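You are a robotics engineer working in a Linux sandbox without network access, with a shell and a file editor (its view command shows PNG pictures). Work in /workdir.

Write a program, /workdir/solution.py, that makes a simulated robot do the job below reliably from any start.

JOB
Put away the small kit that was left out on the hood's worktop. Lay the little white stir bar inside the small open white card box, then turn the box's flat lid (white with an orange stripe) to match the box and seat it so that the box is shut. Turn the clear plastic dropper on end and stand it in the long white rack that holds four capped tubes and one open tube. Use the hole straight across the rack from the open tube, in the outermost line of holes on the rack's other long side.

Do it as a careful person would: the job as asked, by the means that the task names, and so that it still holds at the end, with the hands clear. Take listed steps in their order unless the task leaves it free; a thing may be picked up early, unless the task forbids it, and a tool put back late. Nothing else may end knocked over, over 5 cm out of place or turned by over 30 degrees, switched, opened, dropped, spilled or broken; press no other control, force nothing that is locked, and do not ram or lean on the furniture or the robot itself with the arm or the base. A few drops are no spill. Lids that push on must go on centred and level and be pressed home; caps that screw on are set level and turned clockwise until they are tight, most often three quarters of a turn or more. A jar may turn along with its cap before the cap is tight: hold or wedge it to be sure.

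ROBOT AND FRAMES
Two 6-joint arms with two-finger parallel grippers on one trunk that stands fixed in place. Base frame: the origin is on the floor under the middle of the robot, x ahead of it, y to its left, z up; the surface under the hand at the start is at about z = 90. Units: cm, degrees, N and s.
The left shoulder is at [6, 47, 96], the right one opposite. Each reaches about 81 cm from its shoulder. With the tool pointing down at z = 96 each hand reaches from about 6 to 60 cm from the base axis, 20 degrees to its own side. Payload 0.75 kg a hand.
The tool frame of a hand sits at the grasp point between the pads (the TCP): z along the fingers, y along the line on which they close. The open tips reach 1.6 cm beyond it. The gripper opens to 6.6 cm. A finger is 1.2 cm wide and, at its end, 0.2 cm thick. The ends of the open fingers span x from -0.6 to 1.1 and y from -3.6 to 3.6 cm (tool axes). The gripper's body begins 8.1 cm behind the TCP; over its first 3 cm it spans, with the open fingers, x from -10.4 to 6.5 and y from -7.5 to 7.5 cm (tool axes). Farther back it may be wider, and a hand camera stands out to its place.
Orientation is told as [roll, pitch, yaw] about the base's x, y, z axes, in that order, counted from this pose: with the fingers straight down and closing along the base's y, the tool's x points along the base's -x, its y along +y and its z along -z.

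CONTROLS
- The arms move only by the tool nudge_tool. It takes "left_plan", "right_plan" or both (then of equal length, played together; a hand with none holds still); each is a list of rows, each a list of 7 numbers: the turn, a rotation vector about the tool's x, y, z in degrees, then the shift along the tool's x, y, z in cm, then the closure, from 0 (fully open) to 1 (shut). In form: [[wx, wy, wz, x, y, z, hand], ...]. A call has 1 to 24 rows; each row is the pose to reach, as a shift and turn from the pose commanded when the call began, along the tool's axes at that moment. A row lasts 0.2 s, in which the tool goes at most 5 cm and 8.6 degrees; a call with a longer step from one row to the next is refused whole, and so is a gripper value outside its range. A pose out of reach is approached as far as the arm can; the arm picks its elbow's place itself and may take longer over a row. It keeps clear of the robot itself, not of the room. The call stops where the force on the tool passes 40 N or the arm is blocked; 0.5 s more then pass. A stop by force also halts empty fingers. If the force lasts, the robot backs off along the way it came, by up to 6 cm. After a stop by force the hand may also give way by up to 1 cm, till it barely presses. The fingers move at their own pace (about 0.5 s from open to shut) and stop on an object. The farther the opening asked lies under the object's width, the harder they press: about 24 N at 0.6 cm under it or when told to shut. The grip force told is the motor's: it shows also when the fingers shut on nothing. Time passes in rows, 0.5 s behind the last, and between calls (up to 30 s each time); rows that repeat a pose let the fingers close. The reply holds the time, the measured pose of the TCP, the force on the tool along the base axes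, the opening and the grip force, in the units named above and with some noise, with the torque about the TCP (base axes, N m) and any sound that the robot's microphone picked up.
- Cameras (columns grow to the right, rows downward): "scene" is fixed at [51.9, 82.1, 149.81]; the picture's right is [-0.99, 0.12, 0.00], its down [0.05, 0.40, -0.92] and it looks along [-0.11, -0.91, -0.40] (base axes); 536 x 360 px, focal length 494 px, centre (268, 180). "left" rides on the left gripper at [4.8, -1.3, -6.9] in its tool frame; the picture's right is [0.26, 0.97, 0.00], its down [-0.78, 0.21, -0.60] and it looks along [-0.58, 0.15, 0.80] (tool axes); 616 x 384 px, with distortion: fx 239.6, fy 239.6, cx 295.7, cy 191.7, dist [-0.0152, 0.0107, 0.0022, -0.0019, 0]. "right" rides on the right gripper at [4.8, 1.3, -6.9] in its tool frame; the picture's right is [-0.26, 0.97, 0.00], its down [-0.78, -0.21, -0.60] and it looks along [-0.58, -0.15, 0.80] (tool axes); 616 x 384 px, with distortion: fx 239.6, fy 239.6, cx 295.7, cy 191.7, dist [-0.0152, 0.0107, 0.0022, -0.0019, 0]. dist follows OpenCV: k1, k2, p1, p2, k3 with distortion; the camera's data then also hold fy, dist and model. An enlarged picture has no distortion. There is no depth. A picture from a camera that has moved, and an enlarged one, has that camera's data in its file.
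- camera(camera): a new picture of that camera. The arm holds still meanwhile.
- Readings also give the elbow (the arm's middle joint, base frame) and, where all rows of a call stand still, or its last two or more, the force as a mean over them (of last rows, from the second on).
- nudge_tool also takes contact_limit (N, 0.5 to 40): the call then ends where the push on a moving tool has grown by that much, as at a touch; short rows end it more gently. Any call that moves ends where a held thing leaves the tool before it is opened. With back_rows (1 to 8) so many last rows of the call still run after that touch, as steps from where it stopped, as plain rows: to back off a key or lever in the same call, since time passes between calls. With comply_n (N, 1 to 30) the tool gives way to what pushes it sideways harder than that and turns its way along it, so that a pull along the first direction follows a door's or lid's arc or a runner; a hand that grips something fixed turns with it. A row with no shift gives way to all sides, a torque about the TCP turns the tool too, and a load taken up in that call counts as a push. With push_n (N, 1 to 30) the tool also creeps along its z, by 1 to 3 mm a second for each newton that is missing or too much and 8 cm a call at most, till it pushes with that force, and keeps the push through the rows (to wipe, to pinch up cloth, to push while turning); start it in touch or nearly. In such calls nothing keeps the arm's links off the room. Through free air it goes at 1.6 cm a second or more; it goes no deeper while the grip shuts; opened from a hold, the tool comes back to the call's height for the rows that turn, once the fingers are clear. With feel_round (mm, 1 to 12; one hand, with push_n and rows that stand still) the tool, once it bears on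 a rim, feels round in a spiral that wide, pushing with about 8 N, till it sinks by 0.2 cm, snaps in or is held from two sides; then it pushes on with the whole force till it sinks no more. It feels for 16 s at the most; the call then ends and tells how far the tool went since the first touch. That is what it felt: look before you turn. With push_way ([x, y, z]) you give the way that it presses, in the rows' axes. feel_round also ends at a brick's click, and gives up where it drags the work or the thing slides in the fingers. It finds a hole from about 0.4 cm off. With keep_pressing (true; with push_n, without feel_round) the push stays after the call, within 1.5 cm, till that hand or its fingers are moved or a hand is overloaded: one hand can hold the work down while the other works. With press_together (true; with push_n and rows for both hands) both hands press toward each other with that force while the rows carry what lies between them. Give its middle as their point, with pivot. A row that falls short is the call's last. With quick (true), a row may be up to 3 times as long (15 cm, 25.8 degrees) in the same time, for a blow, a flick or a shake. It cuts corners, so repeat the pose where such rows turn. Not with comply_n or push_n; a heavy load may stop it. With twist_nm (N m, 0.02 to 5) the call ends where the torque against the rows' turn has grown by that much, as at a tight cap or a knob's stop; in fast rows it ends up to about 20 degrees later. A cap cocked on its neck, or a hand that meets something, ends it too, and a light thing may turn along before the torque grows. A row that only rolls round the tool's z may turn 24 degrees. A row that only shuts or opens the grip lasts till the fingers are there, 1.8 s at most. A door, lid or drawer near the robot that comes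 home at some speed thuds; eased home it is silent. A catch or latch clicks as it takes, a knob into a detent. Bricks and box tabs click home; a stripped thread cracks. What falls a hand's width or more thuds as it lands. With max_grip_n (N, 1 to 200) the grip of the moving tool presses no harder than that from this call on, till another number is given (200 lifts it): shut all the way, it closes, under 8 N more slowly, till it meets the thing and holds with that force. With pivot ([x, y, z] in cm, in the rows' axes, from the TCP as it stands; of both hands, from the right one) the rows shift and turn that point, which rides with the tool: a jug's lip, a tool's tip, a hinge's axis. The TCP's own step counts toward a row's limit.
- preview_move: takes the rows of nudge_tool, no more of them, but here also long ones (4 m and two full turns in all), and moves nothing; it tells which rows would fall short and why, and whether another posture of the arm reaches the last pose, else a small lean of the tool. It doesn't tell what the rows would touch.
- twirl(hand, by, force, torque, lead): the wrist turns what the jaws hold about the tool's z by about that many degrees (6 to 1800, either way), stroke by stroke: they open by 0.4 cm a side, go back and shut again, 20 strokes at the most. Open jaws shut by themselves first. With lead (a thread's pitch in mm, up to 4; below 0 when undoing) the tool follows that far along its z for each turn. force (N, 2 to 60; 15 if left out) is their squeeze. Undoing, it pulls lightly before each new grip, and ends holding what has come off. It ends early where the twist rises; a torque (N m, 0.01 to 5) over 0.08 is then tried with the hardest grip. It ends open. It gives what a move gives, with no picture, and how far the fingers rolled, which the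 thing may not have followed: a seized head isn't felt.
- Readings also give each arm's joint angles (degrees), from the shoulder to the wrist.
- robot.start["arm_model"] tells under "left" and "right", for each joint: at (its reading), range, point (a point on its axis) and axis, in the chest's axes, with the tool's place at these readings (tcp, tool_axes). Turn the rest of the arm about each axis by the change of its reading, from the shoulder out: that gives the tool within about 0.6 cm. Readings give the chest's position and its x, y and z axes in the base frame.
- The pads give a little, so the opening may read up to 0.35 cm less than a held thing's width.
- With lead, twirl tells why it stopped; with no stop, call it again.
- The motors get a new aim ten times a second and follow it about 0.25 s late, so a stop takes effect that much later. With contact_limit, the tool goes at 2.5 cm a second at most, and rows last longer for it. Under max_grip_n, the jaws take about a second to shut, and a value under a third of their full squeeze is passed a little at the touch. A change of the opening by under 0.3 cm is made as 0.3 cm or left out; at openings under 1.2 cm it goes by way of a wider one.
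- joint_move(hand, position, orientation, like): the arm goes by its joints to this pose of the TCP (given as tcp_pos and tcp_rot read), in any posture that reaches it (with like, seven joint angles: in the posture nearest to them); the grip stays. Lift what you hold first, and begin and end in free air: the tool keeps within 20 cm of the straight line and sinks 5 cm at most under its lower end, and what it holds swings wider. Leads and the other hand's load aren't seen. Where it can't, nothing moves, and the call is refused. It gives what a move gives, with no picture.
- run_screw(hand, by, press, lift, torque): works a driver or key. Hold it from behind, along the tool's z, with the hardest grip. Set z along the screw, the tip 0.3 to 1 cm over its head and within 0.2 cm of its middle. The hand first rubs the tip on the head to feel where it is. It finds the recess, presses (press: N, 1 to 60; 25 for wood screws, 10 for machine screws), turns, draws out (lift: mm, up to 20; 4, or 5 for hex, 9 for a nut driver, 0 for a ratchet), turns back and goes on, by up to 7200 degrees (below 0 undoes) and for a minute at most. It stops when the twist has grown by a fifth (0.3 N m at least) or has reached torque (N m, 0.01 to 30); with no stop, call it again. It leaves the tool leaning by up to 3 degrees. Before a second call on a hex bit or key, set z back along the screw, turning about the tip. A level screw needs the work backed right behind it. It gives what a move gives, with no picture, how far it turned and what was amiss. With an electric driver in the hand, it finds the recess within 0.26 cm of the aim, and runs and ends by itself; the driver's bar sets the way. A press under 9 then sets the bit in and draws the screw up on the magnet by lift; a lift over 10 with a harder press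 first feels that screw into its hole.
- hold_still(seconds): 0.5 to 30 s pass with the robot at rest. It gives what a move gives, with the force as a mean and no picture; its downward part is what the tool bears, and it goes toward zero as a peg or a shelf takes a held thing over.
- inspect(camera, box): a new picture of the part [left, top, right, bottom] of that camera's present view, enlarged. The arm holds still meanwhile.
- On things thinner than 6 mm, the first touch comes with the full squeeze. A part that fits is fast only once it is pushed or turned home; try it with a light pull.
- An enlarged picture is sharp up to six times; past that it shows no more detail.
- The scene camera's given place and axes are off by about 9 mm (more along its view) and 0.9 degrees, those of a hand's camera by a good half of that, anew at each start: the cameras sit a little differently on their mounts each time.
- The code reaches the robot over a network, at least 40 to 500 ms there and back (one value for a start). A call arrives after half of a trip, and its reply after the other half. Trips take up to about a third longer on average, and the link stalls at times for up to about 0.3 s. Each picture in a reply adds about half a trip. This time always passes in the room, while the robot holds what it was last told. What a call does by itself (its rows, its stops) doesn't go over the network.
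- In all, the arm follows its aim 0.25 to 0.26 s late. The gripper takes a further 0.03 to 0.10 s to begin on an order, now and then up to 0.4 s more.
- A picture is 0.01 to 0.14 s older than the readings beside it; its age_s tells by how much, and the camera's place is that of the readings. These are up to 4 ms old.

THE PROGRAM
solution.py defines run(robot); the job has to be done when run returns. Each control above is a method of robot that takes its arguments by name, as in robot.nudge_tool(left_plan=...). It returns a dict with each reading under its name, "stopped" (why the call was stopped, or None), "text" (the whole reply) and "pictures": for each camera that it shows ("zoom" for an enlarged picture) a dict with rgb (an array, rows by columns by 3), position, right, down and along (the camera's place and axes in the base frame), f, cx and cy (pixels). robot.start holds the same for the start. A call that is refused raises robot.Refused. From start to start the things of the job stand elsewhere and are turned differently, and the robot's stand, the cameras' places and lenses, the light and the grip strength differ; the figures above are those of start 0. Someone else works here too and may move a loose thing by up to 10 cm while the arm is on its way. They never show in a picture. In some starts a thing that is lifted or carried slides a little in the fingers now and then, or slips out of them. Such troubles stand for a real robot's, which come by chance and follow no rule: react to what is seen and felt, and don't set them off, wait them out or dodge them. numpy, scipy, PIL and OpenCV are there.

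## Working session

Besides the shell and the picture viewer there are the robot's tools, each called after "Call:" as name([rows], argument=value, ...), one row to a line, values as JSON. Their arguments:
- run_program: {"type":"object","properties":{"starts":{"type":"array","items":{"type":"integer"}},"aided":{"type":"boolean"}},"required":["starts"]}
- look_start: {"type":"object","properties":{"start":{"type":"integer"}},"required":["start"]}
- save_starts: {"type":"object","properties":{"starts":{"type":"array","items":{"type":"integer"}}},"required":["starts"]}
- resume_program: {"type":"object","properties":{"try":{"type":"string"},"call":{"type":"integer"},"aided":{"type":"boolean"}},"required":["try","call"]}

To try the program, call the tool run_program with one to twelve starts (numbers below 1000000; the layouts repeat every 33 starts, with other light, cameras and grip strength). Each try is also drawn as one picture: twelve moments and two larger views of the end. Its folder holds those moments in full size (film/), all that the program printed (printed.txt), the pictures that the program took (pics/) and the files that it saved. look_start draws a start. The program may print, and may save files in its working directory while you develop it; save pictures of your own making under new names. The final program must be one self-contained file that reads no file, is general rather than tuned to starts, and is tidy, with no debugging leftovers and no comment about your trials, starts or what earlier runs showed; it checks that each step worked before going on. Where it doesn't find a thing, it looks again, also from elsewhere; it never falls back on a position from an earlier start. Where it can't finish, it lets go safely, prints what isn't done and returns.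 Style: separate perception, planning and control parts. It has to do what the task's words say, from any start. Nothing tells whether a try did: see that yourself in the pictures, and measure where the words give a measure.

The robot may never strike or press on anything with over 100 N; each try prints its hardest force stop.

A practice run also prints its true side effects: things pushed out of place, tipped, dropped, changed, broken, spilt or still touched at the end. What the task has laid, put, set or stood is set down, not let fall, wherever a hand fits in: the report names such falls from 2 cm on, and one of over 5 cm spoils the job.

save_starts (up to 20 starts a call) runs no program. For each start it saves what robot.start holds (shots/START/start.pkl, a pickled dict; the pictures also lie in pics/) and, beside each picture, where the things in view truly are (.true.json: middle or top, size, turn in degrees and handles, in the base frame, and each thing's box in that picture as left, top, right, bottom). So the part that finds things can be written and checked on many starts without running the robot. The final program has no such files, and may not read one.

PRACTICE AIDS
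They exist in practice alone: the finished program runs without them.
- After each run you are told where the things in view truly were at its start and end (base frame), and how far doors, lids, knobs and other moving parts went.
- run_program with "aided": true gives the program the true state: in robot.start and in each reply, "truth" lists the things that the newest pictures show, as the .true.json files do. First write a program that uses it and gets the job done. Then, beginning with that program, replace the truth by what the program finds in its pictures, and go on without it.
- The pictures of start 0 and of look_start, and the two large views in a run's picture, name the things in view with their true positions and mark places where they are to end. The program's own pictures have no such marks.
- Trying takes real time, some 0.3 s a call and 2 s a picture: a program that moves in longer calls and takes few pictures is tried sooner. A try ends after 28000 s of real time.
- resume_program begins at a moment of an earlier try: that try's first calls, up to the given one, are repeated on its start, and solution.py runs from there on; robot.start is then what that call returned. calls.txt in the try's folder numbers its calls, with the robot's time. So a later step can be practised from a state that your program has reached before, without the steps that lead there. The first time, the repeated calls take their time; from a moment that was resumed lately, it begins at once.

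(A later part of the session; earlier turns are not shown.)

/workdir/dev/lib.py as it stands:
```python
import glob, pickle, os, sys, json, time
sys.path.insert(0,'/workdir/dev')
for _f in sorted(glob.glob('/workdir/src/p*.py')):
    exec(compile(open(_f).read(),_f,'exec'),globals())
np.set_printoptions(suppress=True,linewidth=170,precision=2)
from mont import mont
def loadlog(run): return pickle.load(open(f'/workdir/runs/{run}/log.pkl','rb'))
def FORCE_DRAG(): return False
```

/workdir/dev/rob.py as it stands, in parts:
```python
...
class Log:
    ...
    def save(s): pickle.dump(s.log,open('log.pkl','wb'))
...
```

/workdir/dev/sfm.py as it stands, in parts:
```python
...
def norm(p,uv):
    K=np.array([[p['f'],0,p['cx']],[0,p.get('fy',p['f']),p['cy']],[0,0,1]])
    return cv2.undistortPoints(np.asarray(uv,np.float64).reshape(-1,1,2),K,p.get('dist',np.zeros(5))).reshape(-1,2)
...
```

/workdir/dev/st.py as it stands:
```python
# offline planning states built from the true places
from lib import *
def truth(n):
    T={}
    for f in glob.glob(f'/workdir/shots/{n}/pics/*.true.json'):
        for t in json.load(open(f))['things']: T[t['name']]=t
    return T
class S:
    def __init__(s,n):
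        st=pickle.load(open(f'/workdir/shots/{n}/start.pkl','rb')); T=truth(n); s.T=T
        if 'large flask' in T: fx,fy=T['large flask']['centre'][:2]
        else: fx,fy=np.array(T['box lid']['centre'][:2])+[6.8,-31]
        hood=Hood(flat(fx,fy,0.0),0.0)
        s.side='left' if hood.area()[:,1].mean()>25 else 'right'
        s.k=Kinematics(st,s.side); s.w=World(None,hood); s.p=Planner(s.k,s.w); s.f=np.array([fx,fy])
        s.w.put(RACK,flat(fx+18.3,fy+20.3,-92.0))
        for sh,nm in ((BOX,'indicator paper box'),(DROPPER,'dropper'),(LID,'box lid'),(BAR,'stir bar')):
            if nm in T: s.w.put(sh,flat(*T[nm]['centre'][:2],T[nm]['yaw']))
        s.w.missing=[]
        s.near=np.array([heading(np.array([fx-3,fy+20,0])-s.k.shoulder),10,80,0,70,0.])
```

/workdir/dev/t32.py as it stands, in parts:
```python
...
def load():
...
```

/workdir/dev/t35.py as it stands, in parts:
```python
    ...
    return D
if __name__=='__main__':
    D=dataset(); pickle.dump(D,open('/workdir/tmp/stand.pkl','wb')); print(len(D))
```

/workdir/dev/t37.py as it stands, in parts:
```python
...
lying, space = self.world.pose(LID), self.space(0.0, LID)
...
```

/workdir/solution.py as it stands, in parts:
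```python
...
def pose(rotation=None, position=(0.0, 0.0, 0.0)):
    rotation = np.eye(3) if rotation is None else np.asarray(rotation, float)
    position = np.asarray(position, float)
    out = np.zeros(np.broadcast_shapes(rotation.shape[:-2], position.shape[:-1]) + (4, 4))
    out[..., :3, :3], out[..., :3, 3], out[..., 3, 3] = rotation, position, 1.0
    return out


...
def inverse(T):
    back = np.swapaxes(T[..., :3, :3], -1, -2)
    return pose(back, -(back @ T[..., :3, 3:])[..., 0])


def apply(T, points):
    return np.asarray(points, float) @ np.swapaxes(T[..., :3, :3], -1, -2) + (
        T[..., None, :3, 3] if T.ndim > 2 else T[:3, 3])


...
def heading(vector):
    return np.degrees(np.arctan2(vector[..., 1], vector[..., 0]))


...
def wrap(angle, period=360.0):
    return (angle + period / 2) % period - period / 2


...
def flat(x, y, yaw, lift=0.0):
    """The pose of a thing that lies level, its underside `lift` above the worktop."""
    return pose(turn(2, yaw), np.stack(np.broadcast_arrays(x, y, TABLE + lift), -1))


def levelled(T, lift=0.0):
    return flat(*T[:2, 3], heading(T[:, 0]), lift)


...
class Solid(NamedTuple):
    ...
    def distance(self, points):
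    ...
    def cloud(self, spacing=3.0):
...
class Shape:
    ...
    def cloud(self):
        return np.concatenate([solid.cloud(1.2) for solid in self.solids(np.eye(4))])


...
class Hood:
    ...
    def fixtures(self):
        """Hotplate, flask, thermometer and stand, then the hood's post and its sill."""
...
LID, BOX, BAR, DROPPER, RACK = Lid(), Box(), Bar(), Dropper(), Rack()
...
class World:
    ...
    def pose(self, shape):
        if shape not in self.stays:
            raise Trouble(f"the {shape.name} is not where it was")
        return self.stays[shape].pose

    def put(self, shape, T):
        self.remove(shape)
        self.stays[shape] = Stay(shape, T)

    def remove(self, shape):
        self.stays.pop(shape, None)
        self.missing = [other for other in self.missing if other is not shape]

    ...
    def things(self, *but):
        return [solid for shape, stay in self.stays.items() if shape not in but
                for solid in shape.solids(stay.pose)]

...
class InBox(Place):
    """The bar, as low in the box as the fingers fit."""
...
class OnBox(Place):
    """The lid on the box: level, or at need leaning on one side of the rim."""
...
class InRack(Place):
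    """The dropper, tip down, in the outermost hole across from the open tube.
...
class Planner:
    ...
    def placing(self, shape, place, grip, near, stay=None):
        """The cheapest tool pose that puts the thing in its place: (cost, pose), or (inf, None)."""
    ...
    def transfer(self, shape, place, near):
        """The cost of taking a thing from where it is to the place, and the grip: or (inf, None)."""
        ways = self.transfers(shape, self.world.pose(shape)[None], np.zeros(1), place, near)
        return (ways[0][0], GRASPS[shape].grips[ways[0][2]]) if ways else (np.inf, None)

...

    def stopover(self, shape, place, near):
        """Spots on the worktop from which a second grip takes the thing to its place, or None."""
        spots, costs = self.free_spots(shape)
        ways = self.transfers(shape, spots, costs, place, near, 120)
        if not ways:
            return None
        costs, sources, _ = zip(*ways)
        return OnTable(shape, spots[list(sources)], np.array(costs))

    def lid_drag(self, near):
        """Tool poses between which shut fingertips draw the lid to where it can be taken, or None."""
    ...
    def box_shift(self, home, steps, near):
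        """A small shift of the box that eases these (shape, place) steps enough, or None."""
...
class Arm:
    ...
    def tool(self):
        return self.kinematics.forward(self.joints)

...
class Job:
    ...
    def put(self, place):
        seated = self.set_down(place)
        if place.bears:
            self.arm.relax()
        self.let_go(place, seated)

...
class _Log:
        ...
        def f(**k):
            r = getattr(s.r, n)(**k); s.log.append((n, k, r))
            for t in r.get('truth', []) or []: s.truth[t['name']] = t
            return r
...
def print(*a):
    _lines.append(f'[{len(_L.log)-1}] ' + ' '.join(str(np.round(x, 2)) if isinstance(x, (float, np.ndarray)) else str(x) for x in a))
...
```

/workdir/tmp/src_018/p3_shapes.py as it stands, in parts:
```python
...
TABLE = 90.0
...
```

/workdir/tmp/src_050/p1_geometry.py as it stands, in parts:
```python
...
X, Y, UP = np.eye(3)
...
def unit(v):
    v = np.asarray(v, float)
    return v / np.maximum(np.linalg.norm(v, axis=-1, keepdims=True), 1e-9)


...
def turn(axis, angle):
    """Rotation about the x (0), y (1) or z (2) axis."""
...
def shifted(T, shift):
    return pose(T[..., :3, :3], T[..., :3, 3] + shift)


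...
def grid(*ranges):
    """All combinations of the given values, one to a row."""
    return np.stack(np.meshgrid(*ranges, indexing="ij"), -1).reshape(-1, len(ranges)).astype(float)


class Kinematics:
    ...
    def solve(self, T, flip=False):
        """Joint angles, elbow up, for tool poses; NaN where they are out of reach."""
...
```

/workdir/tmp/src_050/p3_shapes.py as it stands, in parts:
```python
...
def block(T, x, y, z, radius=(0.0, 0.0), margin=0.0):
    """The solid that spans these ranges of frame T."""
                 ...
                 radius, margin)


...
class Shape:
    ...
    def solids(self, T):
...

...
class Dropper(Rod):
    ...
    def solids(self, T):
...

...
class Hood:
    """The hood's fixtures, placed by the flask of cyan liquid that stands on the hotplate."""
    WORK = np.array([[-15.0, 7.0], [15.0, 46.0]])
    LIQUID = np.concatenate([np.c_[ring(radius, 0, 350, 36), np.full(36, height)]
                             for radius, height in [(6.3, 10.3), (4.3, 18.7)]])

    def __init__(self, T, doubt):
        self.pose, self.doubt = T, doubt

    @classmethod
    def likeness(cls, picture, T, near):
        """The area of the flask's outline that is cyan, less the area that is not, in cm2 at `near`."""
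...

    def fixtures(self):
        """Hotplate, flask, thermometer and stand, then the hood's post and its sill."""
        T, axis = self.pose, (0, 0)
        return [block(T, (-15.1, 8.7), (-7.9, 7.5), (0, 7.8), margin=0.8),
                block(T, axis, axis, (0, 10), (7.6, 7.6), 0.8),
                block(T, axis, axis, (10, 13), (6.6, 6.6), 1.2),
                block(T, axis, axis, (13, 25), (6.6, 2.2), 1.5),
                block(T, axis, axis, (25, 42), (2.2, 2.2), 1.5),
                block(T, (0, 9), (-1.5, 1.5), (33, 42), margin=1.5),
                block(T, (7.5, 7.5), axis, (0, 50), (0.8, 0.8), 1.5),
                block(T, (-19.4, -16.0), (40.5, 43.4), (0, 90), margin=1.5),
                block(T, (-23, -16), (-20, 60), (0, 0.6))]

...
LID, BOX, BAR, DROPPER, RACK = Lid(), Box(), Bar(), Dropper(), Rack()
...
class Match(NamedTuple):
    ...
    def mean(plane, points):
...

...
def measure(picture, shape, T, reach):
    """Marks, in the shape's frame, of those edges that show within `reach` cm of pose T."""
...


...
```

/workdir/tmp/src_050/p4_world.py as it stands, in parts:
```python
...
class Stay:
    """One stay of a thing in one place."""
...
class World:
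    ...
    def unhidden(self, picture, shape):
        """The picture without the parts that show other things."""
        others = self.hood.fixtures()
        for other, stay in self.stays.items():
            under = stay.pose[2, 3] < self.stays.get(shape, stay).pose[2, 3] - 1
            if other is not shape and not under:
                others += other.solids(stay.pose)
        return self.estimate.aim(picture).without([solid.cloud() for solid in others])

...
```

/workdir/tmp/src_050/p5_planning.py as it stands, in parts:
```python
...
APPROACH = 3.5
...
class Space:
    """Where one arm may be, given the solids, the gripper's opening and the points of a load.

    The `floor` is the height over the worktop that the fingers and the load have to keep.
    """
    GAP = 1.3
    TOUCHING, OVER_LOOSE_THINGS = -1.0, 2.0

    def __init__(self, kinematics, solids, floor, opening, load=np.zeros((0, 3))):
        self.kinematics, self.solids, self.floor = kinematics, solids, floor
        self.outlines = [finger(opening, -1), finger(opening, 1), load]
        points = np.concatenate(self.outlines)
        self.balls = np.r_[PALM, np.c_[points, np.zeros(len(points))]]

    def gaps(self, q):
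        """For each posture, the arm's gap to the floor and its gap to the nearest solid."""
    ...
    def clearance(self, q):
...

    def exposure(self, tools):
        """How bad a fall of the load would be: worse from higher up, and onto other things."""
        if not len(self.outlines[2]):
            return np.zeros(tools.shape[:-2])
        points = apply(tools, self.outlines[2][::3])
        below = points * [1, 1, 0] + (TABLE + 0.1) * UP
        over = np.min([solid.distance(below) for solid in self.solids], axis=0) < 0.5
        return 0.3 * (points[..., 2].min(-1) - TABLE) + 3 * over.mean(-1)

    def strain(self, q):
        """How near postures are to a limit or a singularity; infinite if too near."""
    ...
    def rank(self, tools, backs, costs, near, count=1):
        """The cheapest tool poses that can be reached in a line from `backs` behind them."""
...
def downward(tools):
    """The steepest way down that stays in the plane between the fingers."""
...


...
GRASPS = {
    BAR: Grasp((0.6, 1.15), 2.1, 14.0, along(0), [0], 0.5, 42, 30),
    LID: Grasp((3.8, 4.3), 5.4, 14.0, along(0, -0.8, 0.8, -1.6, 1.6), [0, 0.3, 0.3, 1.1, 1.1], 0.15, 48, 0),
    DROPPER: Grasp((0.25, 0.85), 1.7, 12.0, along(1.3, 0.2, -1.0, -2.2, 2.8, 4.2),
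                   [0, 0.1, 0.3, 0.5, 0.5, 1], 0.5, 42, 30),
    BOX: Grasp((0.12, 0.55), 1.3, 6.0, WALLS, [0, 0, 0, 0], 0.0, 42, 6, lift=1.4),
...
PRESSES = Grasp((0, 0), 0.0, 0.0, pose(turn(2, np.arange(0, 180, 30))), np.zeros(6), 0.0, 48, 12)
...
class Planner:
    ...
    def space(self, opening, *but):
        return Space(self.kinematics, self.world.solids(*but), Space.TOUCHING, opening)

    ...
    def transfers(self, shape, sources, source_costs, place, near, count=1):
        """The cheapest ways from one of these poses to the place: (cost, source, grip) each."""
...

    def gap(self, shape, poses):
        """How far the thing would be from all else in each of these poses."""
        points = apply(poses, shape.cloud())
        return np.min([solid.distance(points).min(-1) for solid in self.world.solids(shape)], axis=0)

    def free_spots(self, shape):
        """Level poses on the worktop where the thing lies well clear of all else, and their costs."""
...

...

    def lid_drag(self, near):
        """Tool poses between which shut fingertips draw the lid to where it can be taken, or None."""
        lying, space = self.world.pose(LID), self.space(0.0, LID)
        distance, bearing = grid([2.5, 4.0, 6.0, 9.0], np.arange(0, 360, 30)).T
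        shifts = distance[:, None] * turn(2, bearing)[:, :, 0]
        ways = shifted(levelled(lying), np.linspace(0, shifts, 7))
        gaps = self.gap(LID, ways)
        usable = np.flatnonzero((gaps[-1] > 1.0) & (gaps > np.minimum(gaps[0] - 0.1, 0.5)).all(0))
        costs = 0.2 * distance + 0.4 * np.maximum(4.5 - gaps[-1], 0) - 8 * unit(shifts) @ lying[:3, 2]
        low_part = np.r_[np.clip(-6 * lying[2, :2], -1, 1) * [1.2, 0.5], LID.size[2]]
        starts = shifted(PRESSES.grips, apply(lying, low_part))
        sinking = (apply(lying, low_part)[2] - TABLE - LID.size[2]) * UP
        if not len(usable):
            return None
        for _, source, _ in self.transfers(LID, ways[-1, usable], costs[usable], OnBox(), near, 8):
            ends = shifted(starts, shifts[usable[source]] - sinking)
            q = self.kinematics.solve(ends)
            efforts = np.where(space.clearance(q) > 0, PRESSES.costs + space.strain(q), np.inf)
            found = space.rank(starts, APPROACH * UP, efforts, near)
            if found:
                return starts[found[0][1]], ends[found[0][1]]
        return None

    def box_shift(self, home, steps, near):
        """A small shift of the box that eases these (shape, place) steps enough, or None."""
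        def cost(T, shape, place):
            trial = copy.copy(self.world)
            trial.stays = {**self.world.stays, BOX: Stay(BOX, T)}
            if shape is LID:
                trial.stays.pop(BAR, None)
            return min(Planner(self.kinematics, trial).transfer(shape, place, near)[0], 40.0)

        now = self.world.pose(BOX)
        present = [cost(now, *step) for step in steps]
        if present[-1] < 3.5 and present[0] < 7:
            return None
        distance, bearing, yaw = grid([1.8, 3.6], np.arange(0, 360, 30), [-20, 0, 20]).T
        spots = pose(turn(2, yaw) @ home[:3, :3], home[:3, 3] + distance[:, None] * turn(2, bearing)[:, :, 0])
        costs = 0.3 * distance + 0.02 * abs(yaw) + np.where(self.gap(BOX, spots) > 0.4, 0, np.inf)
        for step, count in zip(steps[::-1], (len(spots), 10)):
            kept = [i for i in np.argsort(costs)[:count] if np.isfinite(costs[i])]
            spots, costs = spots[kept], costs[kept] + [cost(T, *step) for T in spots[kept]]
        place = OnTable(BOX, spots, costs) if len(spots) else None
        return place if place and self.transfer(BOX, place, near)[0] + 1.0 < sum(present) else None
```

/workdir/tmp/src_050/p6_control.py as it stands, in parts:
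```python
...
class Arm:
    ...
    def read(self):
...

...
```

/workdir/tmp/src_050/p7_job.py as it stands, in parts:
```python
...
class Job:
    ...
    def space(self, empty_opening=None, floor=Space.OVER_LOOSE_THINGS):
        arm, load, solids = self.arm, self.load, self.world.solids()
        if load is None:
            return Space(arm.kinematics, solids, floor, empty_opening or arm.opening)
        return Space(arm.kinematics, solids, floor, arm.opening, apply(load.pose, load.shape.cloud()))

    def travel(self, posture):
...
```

```bash
cd /workdir; cp tmp/solution_050.py solution.py; cat > dev/t39.py <<'E'
# fallen things: which fallback frees them?
from st import *
import collections
which=sys.argv[1]; starts=eval(sys.argv[2]); N=int(sys.argv[3]); cnt=collections.Counter()
for n in starts:
    if not os.path.exists(f'/workdir/shots/{n}'): continue
    s=S(n); w,p,near=s.w,s.p,s.near; rng=np.random.default_rng(n)
    if len(w.stays)<5: print('skip',n); continue
    home=w.pose(BOX); pl=p.box_shift(home,[(BAR,InBox()),(LID,OnBox())],near)
    if pl is not None:
        c,g=p.transfer(BOX,pl,near); _,tool=p.placing(BOX,pl,g,near); w.put(BOX,levelled(tool@inverse(g)))
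    shape,place=dict(lid=(LID,OnBox()),bar=(BAR,InBox()),dropper=(DROPPER,InRack()))[which]
    if shape is not BAR: w.remove(BAR)
    if shape is DROPPER: w.remove(LID)
    a=w.pose(shape); b=w.pose(BOX) if shape is not DROPPER else a; k=0; tries=0
    while k<N and tries<3000:
        tries+=1; u=min(1,rng.uniform(0,1.6)); xy=(1-u)*a[:2,3]+u*b[:2,3]+rng.normal(0,4.5,2)
        yaw=heading(a[:,0])+u*wrap(heading(b[:,0])-heading(a[:,0]),180)+rng.normal(0,15 if shape is LID else 60)
        T=flat(*xy,yaw); pts=apply(T,shape.cloud())
        hard=w.things(shape)+w.hood.fixtures()[:8]
        if min((x.distance(pts)+x.margin).min() for x in hard)<0.05 or xy[0]<s.f[0]-20 or xy[0]>s.f[0]+13: continue
        k+=1; w.put(shape,T); c=p.transfer(shape,place,near)[0]; r='direct'
        if not np.isfinite(c):
            if shape is LID and p.lid_drag(near) is not None: r='drag'
            elif shape is not DROPPER and p.box_shift(home,[(shape,place)]+([(LID,OnBox())] if shape is BAR else []),near) is not None: r='shift'
            else:
                so=p.stopover(shape,place,near)
                r='stopover' if so and np.isfinite(p.transfer(shape,so,near)[0]) else 'none'
                if r=='none' or shape is not DROPPER: print(n,r,'rel flask',(xy-s.f).round(1),'yaw',round(wrap(yaw,180)),'box',(w.pose(BOX)[:2,3]-s.f).round(1),round(heading(w.pose(BOX)[:,0])),'gaps',np.round([(x.distance(pts)+x.margin).min() for x in w.things(shape)+w.hood.fixtures()[:1]],1),flush=True)
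        cnt[r]+=1
print(which,cnt)
E
cd dev; export OMP_NUM_THREADS=1 OPENBLAS_NUM_THREADS=1; (timeout 500 python t39.py lid "range(0,33)" 12 > ../tmp/mc_lid0.txt 2>&1 &) ; timeout 500 python t39.py bar "range(0,33,2)" 8 > ../tmp/mc_bar0.txt 2>&1; sleep 5; cat ../tmp/mc_lid0.txt ../tmp/mc_bar0.txt
```

```text
1 none rel flask [ 3.  12.1] yaw 21 box [ 3.1 17.7] -154 gaps [ 6.7 12.8  0.9  8.9 13.3  1.3]
1 none rel flask [ 3.2 11.3] yaw 31 box [ 3.1 17.7] -154 gaps [ 6.4 12.5  1.4  9.1 13.6  0.1]
2 none rel flask [-16.3  16.4] yaw -54 box [-11.5  23.3] 163 gaps [26.4 32.5  2.3 11.  14.6  4.8]
3 none rel flask [-17.6  32.1] yaw 69 box [-2.  25.4] -180 gaps [29.1 36.9 10.9  8.  11.  20.6]
4 none rel flask [-16.2  24.1] yaw 54 box [-8.3 22.3] 61 gaps [26.7 32.9  3.2 14.6 14.8 12.5]
4 none rel flask [-17.2  24.6] yaw 77 box [-8.3 22.3] 61 gaps [28.7 35.   4.2 16.7 17.  13.1]
5 none rel flask [-2.4 12.2] yaw 82 box [-6.1 19.6] -94 gaps [13.8 19.8  0.4  5.3  2.6  0.9]
8 none rel flask [-5.6 41.4] yaw 24 box [ 0.5 32. ] 17 gaps [18.3 28.7 15.1 19.2  6.6 30.5]
8 none rel flask [ 2.4 37.6] yaw 10 box [ 0.5 32. ] 17 gaps [ 9.1 19.7  8.7 13.2  0.8 27.4]
9 none rel flask [ 4.6 34.7] yaw -87 box [-4.9 24.6] 1 gaps [ 7.6 16.1  5.9  2.8  7.3 23.4]
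9 none rel flask [-12.1  32.1] yaw -26 box [-4.9 24.6] 1 gaps [22.5 30.   2.5 11.  13.3 21.1]
9 none rel flask [-10.2  31.4] yaw -8 box [-4.9 24.6] 1 gaps [20.9 28.   2.3  9.2 10.8 21.3]
9 none rel flask [-17.7  33.7] yaw -16 box [-4.9 24.6] 1 gaps [28.4 36.1  7.6 17.1 18.8 23.2]
10 none rel flask [ 4.4 29.6] yaw -82 box [-0.2 19.2] 66 gaps [ 7.3 13.9  5.   3.1  3.7 18.2]
13 none rel flask [-19.3  26.6] yaw 74 box [-13.6  29.9] -90 gaps [30.7 37.3 19.  16.2  0.7 15.4]
14 none rel flask [-15.5  12.2] yaw -86 box [-11.1  19.3] 138 gaps [26.9 33.   2.2 12.7 15.6  1.1]
14 none rel flask [-18.   14.6] yaw -35 box [-11.1  19.3] 138 gaps [27.7 33.8  3.6 13.4 16.7  3.5]
14 none rel flask [-16.2  27.3] yaw -75 box [-11.1  19.3] 138 gaps [27.5 33.6  1.5 12.6 13.  15.9]
15 none rel flask [-17.2  33.2] yaw 72 box [-8. 22.] -149 gaps [28.9 36.9  8.4 19.5 21.8 21.7]
20 none rel flask [-18.5  30.8] yaw -30 box [-9.2 23.5] 178 gaps [28.9 35.7  4.1 14.4 17.3 19.7]
20 none rel flask [-19.4  24.8] yaw 11 box [-9.2 23.5] 178 gaps [29.7 35.8  2.8 15.5 16.4 15.8]
21 none rel flask [ 0.8 23.8] yaw -46 box [ 1.2 17.3] -7 gaps [ 9.4 15.4  0.5  6.5  2.1 12.3]
21 none rel flask [-0.7 12.1] yaw -14 box [ 1.2 17.3] -7 gaps [10.6 16.6  0.9  3.3  4.1  1.7]
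22 none rel flask [-16.8  12.8] yaw -51 box [-7.5 13.4] 113 gaps [26.7 32.7 14.5 18.7  3.7  1.5]
25 none rel flask [ 8.6 35.2] yaw -73 box [ 0.  30.5] 87 gaps [ 2.9 13.3 14.8 15.   4.4 23.7]
4 none rel flask [-16.4  20.3] yaw -6 box [-8.3 22.3] 61 gaps [28.6 34.7  2.7 17.1 16.4  8.8 12.1]
4 none rel flask [-17.6  16.4] yaw 44 box [-8.3 22.3] 61 gaps [29.9 35.9  5.  19.3 17.5 12.1  8. ]
6 none rel flask [-19.4  25.6] yaw 39 box [-1.5 20.7] 101 gaps [32.  38.1 13.7 22.2 22.4  8.8 17.4]
8 none rel flask [ 7.4 27.8] yaw 62 box [ 0.5 32. ] 17 gaps [ 5.7 13.5  1.   4.3 10.9  3.7 18.4]
14 none rel flask [-18.   14.6] yaw -15 box [-11.1  19.3] 138 gaps [29.9 36.   4.8 15.4 18.3 14.6  6.2]
16 none rel flask [-18.9  27.3] yaw 64 box [-2.  16.3] 33 gaps [32.1 38.5 16.2 20.5 21.   8.7 18.3]
20 none rel flask [-16.9  22.4] yaw -4 box [-9.2 23.5] 178 gaps [29.2 35.3  2.3 15.2 15.9  7.6 14.3]
```

```bash
cd /workdir; python - <<'E'
import re
def sub(f,a,b):
    s=open(f).read(); assert s.count(a)==1,(f,a,s.count(a)); open(f,'w').write(s.replace(a,b))
f='src/p3_shapes.py'
sub(f,'''    def fixtures(self):
        """Hotplate, flask, thermometer and stand, then the hood's post and its sill."""
''','''    def sill(self):
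        """The shiny strip along the front, which starts flush with the worktop and then slopes away."""
        return block(self.pose, (self.BRINK - 7, self.BRINK), (-20, 60), (0, 0.6))

    def inside(self, points):
        """How far the points are behind the sill."""
        return points[..., 0] - self.pose[0, 3] - self.BRINK

    def fixtures(self):
        """Hotplate, flask, thermometer and stand, then the hood's post."""
''')
sub(f,'''(0, 90), margin=1.5),
                block(T, (-23, -16), (-20, 60), (0, 0.6))]''','''(0, 90), margin=1.5)]''')
sub(f,'''    WORK = np.array([[-15.0, 7.0], [15.0, 46.0]])
''','''    WORK, BRINK = np.array([[-15.0, 7.0], [15.0, 46.0]]), -16.0
''')
sub('src/p4_world.py','others = self.hood.fixtures()\n','others = self.hood.fixtures() + [self.hood.sill()]\n')
f='src/p5_planning.py'
sub(f,'''    """Where one arm may be, given the solids, the gripper's opening and the points of a load.
''','''    """Where one arm may be in the hood, given the solids, the gripper's opening and a load's points.
''')
sub(f,'''    def __init__(self, kinematics, solids, floor, opening, load=np.zeros((0, 3))):
        self.kinematics, self.solids, self.floor = kinematics, solids, floor
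''','''    def __init__(self, kinematics, hood, solids, floor, opening, load=np.zeros((0, 3))):
        self.kinematics, self.hood, self.solids, self.floor = kinematics, hood, solids, floor
''')
sub(f,'''worse from higher up, and onto other things."""''','''worse from higher up, onto other things and onto the sill."""''')
sub(f,'''        return 0.3 * (points[..., 2].min(-1) - TABLE) + 3 * over.mean(-1)
''','''        beyond = np.maximum(1.0 - self.hood.inside(points), 0)
        return 0.3 * (points[..., 2].min(-1) - TABLE) + (3 * over + beyond).mean(-1)
''')
sub(f,'''        return Space(self.kinematics, self.world.solids(*but), Space.TOUCHING, opening)''','''        return Space(self.kinematics, self.world.hood, self.world.solids(*but), Space.TOUCHING, opening)''')
sub(f,'''    def gap(self, shape, poses):
        """How far the thing would be from all else in each of these poses."""
        points = apply(poses, shape.cloud())
        return np.min([solid.distance(points).min(-1) for solid in self.world.solids(shape)], axis=0)
''','''    def gaps(self, shape, poses):
        """How far the thing would be from the sill and from each solid, in each of these poses."""
        points = apply(poses, shape.cloud())
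        measures = [self.world.hood.inside] + [solid.distance for solid in self.world.solids(shape)]
        return np.stack([measure(points).min(-1) for measure in measures], -1)

    def gap(self, shape, poses):
        return self.gaps(shape, poses).min(-1)
''')
sub(f,'''        gaps = self.gap(LID, ways)
        usable = np.flatnonzero((gaps[-1] > 1.0) & (gaps > np.minimum(gaps[0] - 0.1, 0.5)).all(0))
        costs = 0.2 * distance + 0.4 * np.maximum(4.5 - gaps[-1], 0) - 8 * unit(shifts) @ lying[:3, 2]
''','''        gaps = self.gaps(LID, ways)
        usable = np.flatnonzero((gaps[-1] > 1.0).all(1) & (gaps > np.minimum(gaps[0] - 0.1, 0.5)).all((0, 2)))
        costs = 0.2 * distance + 0.4 * np.maximum(4.5 - gaps[-1].min(1), 0) - 8 * unit(shifts) @ lying[:3, 2]
''')
f='src/p7_job.py'
sub(f,'''        arm, load, solids = self.arm, self.load, self.world.solids()
        if load is None:
            return Space(arm.kinematics, solids, floor, empty_opening or arm.opening)
        return Space(arm.kinematics, solids, floor, arm.opening, apply(load.pose, load.shape.cloud()))
''','''        arm, load, hood, solids = self.arm, self.load, self.world.hood, self.world.solids()
        if load is None:
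            return Space(arm.kinematics, hood, solids, floor, empty_opening or arm.opening)
        return Space(arm.kinematics, hood, solids, floor, arm.opening, apply(load.pose, load.shape.cloud()))
''')
E
grep -n "Space(" src/*.py | grep -v "^src/p5_planning.py.*class"; cat tmp/mc_lid0.txt | tail -8; tail -2 tmp/mc_bar0.txt; pkill -f t39.py
cat > dev/t40.py <<'E'
# build a pickled set of fallen states once
from st import *
out=[]
for n in eval(sys.argv[1]):
    if not os.path.exists(f'/workdir/shots/{n}'): continue
    s=S(n); w,p,near=s.w,s.p,s.near
    if len(w.stays)<5: print('skip',n); continue
    home=w.pose(BOX); pl=p.box_shift(home,[(BAR,InBox()),(LID,OnBox())],near)
    if pl is not None:
        c,g=p.transfer(BOX,pl,near); _,tool=p.placing(BOX,pl,g,near); w.put(BOX,levelled(tool@inverse(g)))
    out.append((n,home,w.pose(BOX)))
pickle.dump(out,open(f'/workdir/tmp/boxes_{sys.argv[2]}.pkl','wb'))
E
cd dev; export OMP_NUM_THREADS=1 OPENBLAS_NUM_THREADS=1; time ( python t40.py "range(0,33,2)" a & python t40.py "range(1,33,2)" b; wait )
```

```text
src/p5_planning.py:371:        return Space(self.kinematics, self.world.hood, self.world.solids(*but), Space.TOUCHING, opening)
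src/p7_job.py:71:            return Space(arm.kinematics, hood, solids, floor, empty_opening or arm.opening)
src/p7_job.py:72:        return Space(arm.kinematics, hood, solids, floor, arm.opening, apply(load.pose, load.shape.cloud()))
14 none rel flask [-16.2  27.3] yaw -75 box [-11.1  19.3] 138 gaps [27.5 33.6  1.5 12.6 13.  15.9]
15 none rel flask [-17.2  33.2] yaw 72 box [-8. 22.] -149 gaps [28.9 36.9  8.4 19.5 21.8 21.7]
20 none rel flask [-18.5  30.8] yaw -30 box [-9.2 23.5] 178 gaps [28.9 35.7  4.1 14.4 17.3 19.7]
20 none rel flask [-19.4  24.8] yaw 11 box [-9.2 23.5] 178 gaps [29.7 35.8  2.8 15.5 16.4 15.8]
21 none rel flask [ 0.8 23.8] yaw -46 box [ 1.2 17.3] -7 gaps [ 9.4 15.4  0.5  6.5  2.1 12.3]
21 none rel flask [-0.7 12.1] yaw -14 box [ 1.2 17.3] -7 gaps [10.6 16.6  0.9  3.3  4.1  1.7]
22 none rel flask [-16.8  12.8] yaw -51 box [-7.5 13.4] 113 gaps [26.7 32.7 14.5 18.7  3.7  1.5]
25 none rel flask [ 8.6 35.2] yaw -73 box [ 0.  30.5] 87 gaps [ 2.9 13.3 14.8 15.   4.4 23.7]
16 none rel flask [-18.9  27.3] yaw 64 box [-2.  16.3] 33 gaps [32.1 38.5 16.2 20.5 21.   8.7 18.3]
20 none rel flask [-16.9  22.4] yaw -4 box [-9.2 23.5] 178 gaps [29.2 35.3  2.3 15.2 15.9  7.6 14.3]
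skip 30
skip 32
real	2m48.360s
user	3m29.882s
sys	0m2.755s
```

```bash
cd /workdir; cat > dev/t41.py <<'E'
# fallen things: which fallback frees them?  t41.py lid a 14
from st import *
import collections
def cases(which,part,N):
    for n,home,box in pickle.load(open(f'/workdir/tmp/boxes_{part}.pkl','rb')):
        s=S(n); w=s.w; w.put(BOX,box); rng=np.random.default_rng(n)
        shape,place=dict(lid=(LID,OnBox()),bar=(BAR,InBox()),dropper=(DROPPER,InRack()))[which]
        if shape is not BAR: w.remove(BAR)
        if shape is DROPPER: w.remove(LID)
        a=w.pose(shape); b=w.pose(BOX) if shape is not DROPPER else a; k=0; tries=0
        while k<N and tries<3000:
            tries+=1; u=min(1,rng.uniform(0,1.6)); xy=(1-u)*a[:2,3]+u*b[:2,3]+rng.normal(0,4.5,2)
            yaw=heading(a[:,0])+u*wrap(heading(b[:,0])-heading(a[:,0]),180)+rng.normal(0,15 if shape is LID else 60)
            T=flat(*xy,yaw); pts=apply(T,shape.cloud())
            hard=w.things(shape)+w.hood.fixtures()[:8]
            if min((x.distance(pts)+x.margin).min() for x in hard)<0.05 or xy[0]<s.f[0]-19 or xy[0]>s.f[0]+13: continue
            k+=1; w.put(shape,T); yield n,s,shape,place,home
if __name__=='__main__':
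    which=sys.argv[1]; cnt=collections.Counter(); bad=[]
    for n,s,shape,place,home in cases(which,sys.argv[2],int(sys.argv[3])):
        w,p,near=s.w,s.p,s.near; r='direct'
        if not np.isfinite(p.transfer(shape,place,near)[0]):
            r='drag' if shape is LID and p.lid_drag(near) is not None else 'other'
        if r=='other':
            g=GRASPS[shape]; picks=w.pose(shape)@g.grips
            anyp=bool(p.space(g.opening,shape).rank(picks,-APPROACH*downward(picks),g.costs,near))
            st=shifted(PRESSES.grips,w.pose(shape)[:3,3]+0.3*UP); anyq=bool(p.space(0.0,shape).rank(st,APPROACH*UP,PRESSES.costs,near))
            r=f'pick {anyp} press {anyq}'
            print(n,r,(w.pose(shape)[:2,3]-s.f).round(1),round(wrap(heading(w.pose(shape)[:,0]),180)),flush=True)
            bad.append((n,home,{k.name:v.pose for k,v in w.stays.items()},r))
        cnt[r]+=1
    print(which,cnt); pickle.dump(bad,open(f'/workdir/tmp/bad_{which}_{sys.argv[2]}.pkl','wb'))
E
cd dev; export OMP_NUM_THREADS=1 OPENBLAS_NUM_THREADS=1; time ( python t41.py lid a 20 > ../tmp/la.txt & python t41.py lid b 20 > ../tmp/lb.txt; wait ); cat ../tmp/la.txt ../tmp/lb.txt
```

```text
4 pick False press True [-2.2 22.7] 64
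8 pick False press False [-5.6 41.4] 24
8 pick False press True [ 8.1 30.7] 36
8 pick False press False [ 2.4 37.6] 10
8 pick False press False [ 4.2 39.6] 17
8 pick False press True [-4.6 35.6] 7
8 pick False press False [ 7.8 35.4] 22
8 pick False press False [-1.4 36.4] 11
10 pick False press True [ 4.4 29.6] -82
10 pick False press True [ 9.2 19.5] 77
14 pick False press True [-5. 23.] -29
14 pick False press True [-10.1  25. ] -24
24 pick False press True [10.1 16.2] -83
lid Counter({'direct': 236, 'drag': 31, 'pick False press True': 8, 'pick False press False': 5})
1 pick False press True [ 3.  12.1] 21
1 pick False press True [ 3.2 11.3] 31
5 pick False press True [-2.4 12.2] 82
9 pick False press False [ 4.6 34.7] -87
9 pick False press True [-12.1  32.1] -26
9 pick False press True [-10.2  31.4] -8
9 pick False press True [-17.7  33.7] -16
19 pick False press True [-16.8  17.4] -63
21 pick False press True [ 0.8 23.8] -46
21 pick False press True [-0.7 12.1] -14
21 pick False press True [ 1.5 11.5] -14
25 pick False press True [ 8.6 35.2] -73
31 pick False press True [-17.6  25. ] 72
lid Counter({'direct': 267, 'drag': 40, 'pick False press True': 12, 'pick False press False': 1})
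real	1m53.923s
user	3m13.410s
sys	0m2.147s
```

```bash
cd /workdir; cat > dev/t42.py <<'E'
from st import *
SH={s.name:s for s in (LID,BOX,BAR,DROPPER,RACK)}
def load(which):
    for part in 'ab':
        for n,home,st,r in pickle.load(open(f'/workdir/tmp/bad_{which}_{part}.pkl','rb')):
            s=S(n); s.w.stays={SH[k]:Stay(SH[k],T) for k,T in st.items()}; yield n,s,home,r
def draw(s,txt,extra=()):
    im=np.full((300,330,3),255,np.uint8); k=6.5
    px=lambda P:np.c_[(48-(P[:,1]-s.f[1]))*k,(24-(P[:,0]-s.f[0]))*k].astype(np.int32)
    for sol,c in [(x,(120,120,120)) for x in s.w.hood.fixtures()+[s.w.hood.sill()]]+[(x,dict(lid=(255,120,0),box=(0,0,255)).get(sh.name,(0,150,0))) for sh,t in s.w.stays.items() for x in sh.solids(t.pose)]+[(x,(255,0,255)) for x in extra]:
        cv2.polylines(im,[cv2.convexHull(px(sol.cloud()))],True,c,1)
    cv2.putText(im,txt,(4,14),0,0.45,(0,0,0),1); cv2.rectangle(im,(0,0),(329,299),(0,0,0)); return im
def sheet(ims,f='/tmp/z.png',c=6):
    ims+= [0*ims[0]]*(-len(ims)%c); from PIL import Image
    Image.fromarray(np.vstack([np.hstack(ims[i:i+c]) for i in range(0,len(ims),c)])).save(f)
if __name__=='__main__':
    ims=[]
    for n,s,home,r in load('lid'):
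        if 'press False' in r: continue
        p=s.p; spots,costs=p.free_spots(LID); l=s.w.pose(LID)
        ims.append(draw(s,f'{n} {s.side} fx {s.f[0]} fy {s.f[1]}'))
    sheet(ims,c=5)
E
cd dev; python t42.py
```

```text
(no output)
```

View /tmp/z.png

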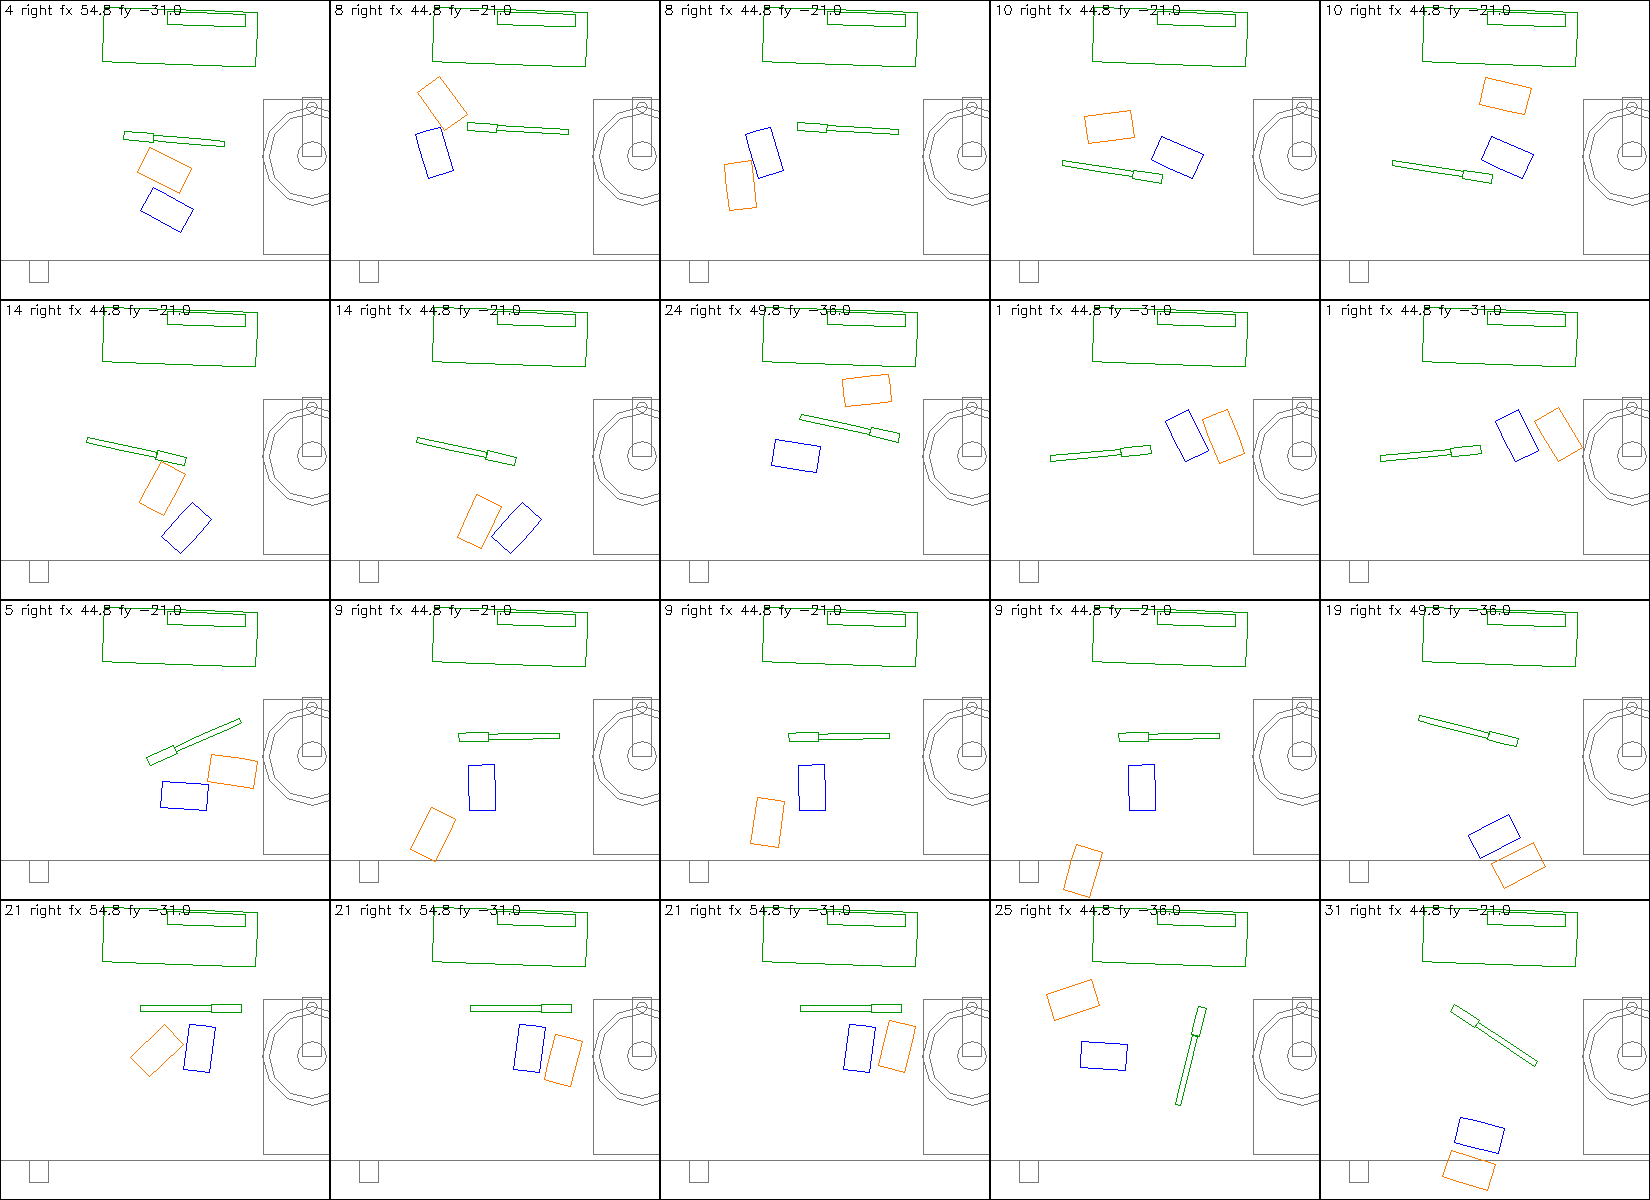

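```bash
cd /workdir; python - <<'E'
f='src/p5_planning.py'; s=open(f).read()
a=s.index('    def lid_drag(self, near):'); b=s.index('    def box_shift(')
s=s[:a]+'''    def lid_slides(self, lying):
        """Spots that the lid can be slid to, the cost of each, and the first straight leg toward it."""
        distance, bearing = grid([2.5, 4.0, 6.0, 9.0, 12.0, 15.0], np.arange(0, 360, 15)).T
        shifts = distance[:, None] * turn(2, heading(lying[:, 0]) + bearing)[:, :, 0]
        ways = shifted(levelled(lying), np.linspace(0, shifts, 9))
        gaps = self.gaps(LID, ways)
        room = gaps[-1].min(1)
        gaps[..., 0] += Hood.FLUSH
        free = (gaps > np.minimum(gaps[0] - 0.1, 0.3)).all(2)
        steps = np.linalg.norm(shifts[:, None] - shifts, axis=2)
        onward = dijkstra(steps * (steps < 4) * np.outer(free[-1], free[-1]))
        first = np.where(free.all(0), 0.2 * distance - 8 * unit(shifts) @ lying[:3, 2], np.inf)
        efforts = first[:, None] + np.where(onward > 0, 4 + 0.4 * onward, 0)
        costs = efforts.min(0) + 0.4 * np.maximum(4.5 - room, 0)
        usable = np.isfinite(costs) & (gaps[-1] > 1.0).all(1)
        return ways[-1, usable], costs[usable], shifts[efforts.argmin(0)[usable]]

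    def lid_drag(self, near):
        """Tool poses between which shut fingertips draw the lid toward where it can be taken, or None."""
        lying, space = self.world.pose(LID), self.space(0.0, LID)
        spots, costs, legs = self.lid_slides(lying)
        if not len(spots):
            return None
        low_part = np.r_[np.clip(-6 * lying[2, :2], -1, 1) * [1.2, 0.5], LID.size[2]]
        starts = shifted(PRESSES.grips, apply(lying, low_part))
        sinking = (apply(lying, low_part)[2] - TABLE - LID.size[2]) * UP
        for _, source, _ in self.transfers(LID, spots, costs, OnBox(), near, 20):
            ends = shifted(starts, legs[source] - sinking)
            q = self.kinematics.solve([(starts + ends) / 2, ends])
            efforts = np.where(space.clearance(q.reshape(-1, 6)).reshape(2, -1) > 0, space.strain(q), np.inf)
            found = space.rank(starts, APPROACH * UP, PRESSES.costs + efforts.max(0), near)
            if found:
                return starts[found[0][1]], ends[found[0][1]]
        return None

'''+s[b:]
s=s.replace("self.kinematics.solve([(starts + ends) / 2, ends])","self.kinematics.solve(np.array([(starts + ends) / 2, ends]))")
open(f,'w').write(s)
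f='src/p3_shapes.py'; s=open(f).read()
s=s.replace('''    WORK, BRINK = np.array([[-15.0, 7.0], [15.0, 46.0]]), -16.0
''','''    WORK = np.array([[-15.0, 7.0], [15.0, 46.0]])
    BRINK, FLUSH = -16.0, 2.5       # where the sill begins, and how far it stays level with the worktop
''').replace('"""The shiny strip along the front, which starts flush with the worktop and then slopes away."""','"""The shiny strip along the front of the worktop."""')
open(f,'w').write(s)
E
cat > dev/t43.py <<'E'
from t42 import *
ims=[]
for n,s,home,r in load('lid'):
    if 'press False' in r: continue
    p,w=s.p,s.w; im=None; legs=[]; t=time.time(); l0=w.pose(LID); ex=[]
    for k in range(4):
        if np.isfinite(p.transfer(LID,OnBox(),s.near)[0]): break
        d=p.lid_drag(s.near)
        if d is None: legs.append('X'); break
        w.put(LID,shifted(w.pose(LID),(d[1]-d[0])[:3,3])); ex+=LID.solids(w.pose(LID)); legs.append(round(np.linalg.norm((d[1]-d[0])[:3,3])))
    c=p.transfer(LID,OnBox(),s.near)[0]; w.put(LID,l0)
    print(n,legs,round(c,1),round(time.time()-t,1),flush=True); ims.append(draw(s,f'{n} {legs} {c:.1f}',ex))
sheet(ims,c=5)
E
cd dev; python t43.py
```

```text
4 [6] 0.4 1.9
8 ['X'] inf 0.8
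8 [2, 6] 4.2 2.2
10 ['X'] inf 4.9
10 [6, 6] 3.8 2.3
14 ['X'] inf 0.2
14 ['X'] inf 0.2
24 ['X'] inf 0.3
1 ['X'] inf 0.2
1 ['X'] inf 0.2
5 ['X'] inf 0.3
9 ['X'] inf 0.2
9 [4] 3.9 0.8
9 ['X'] inf 0.2
19 ['X'] inf 0.3
21 [4, 9] 0.7 4.5
21 [9] 0.6 2.6
21 [12] 0.6 2.5
25 [9] 1.2 1.5
31 [6] 0.9 3.0
```

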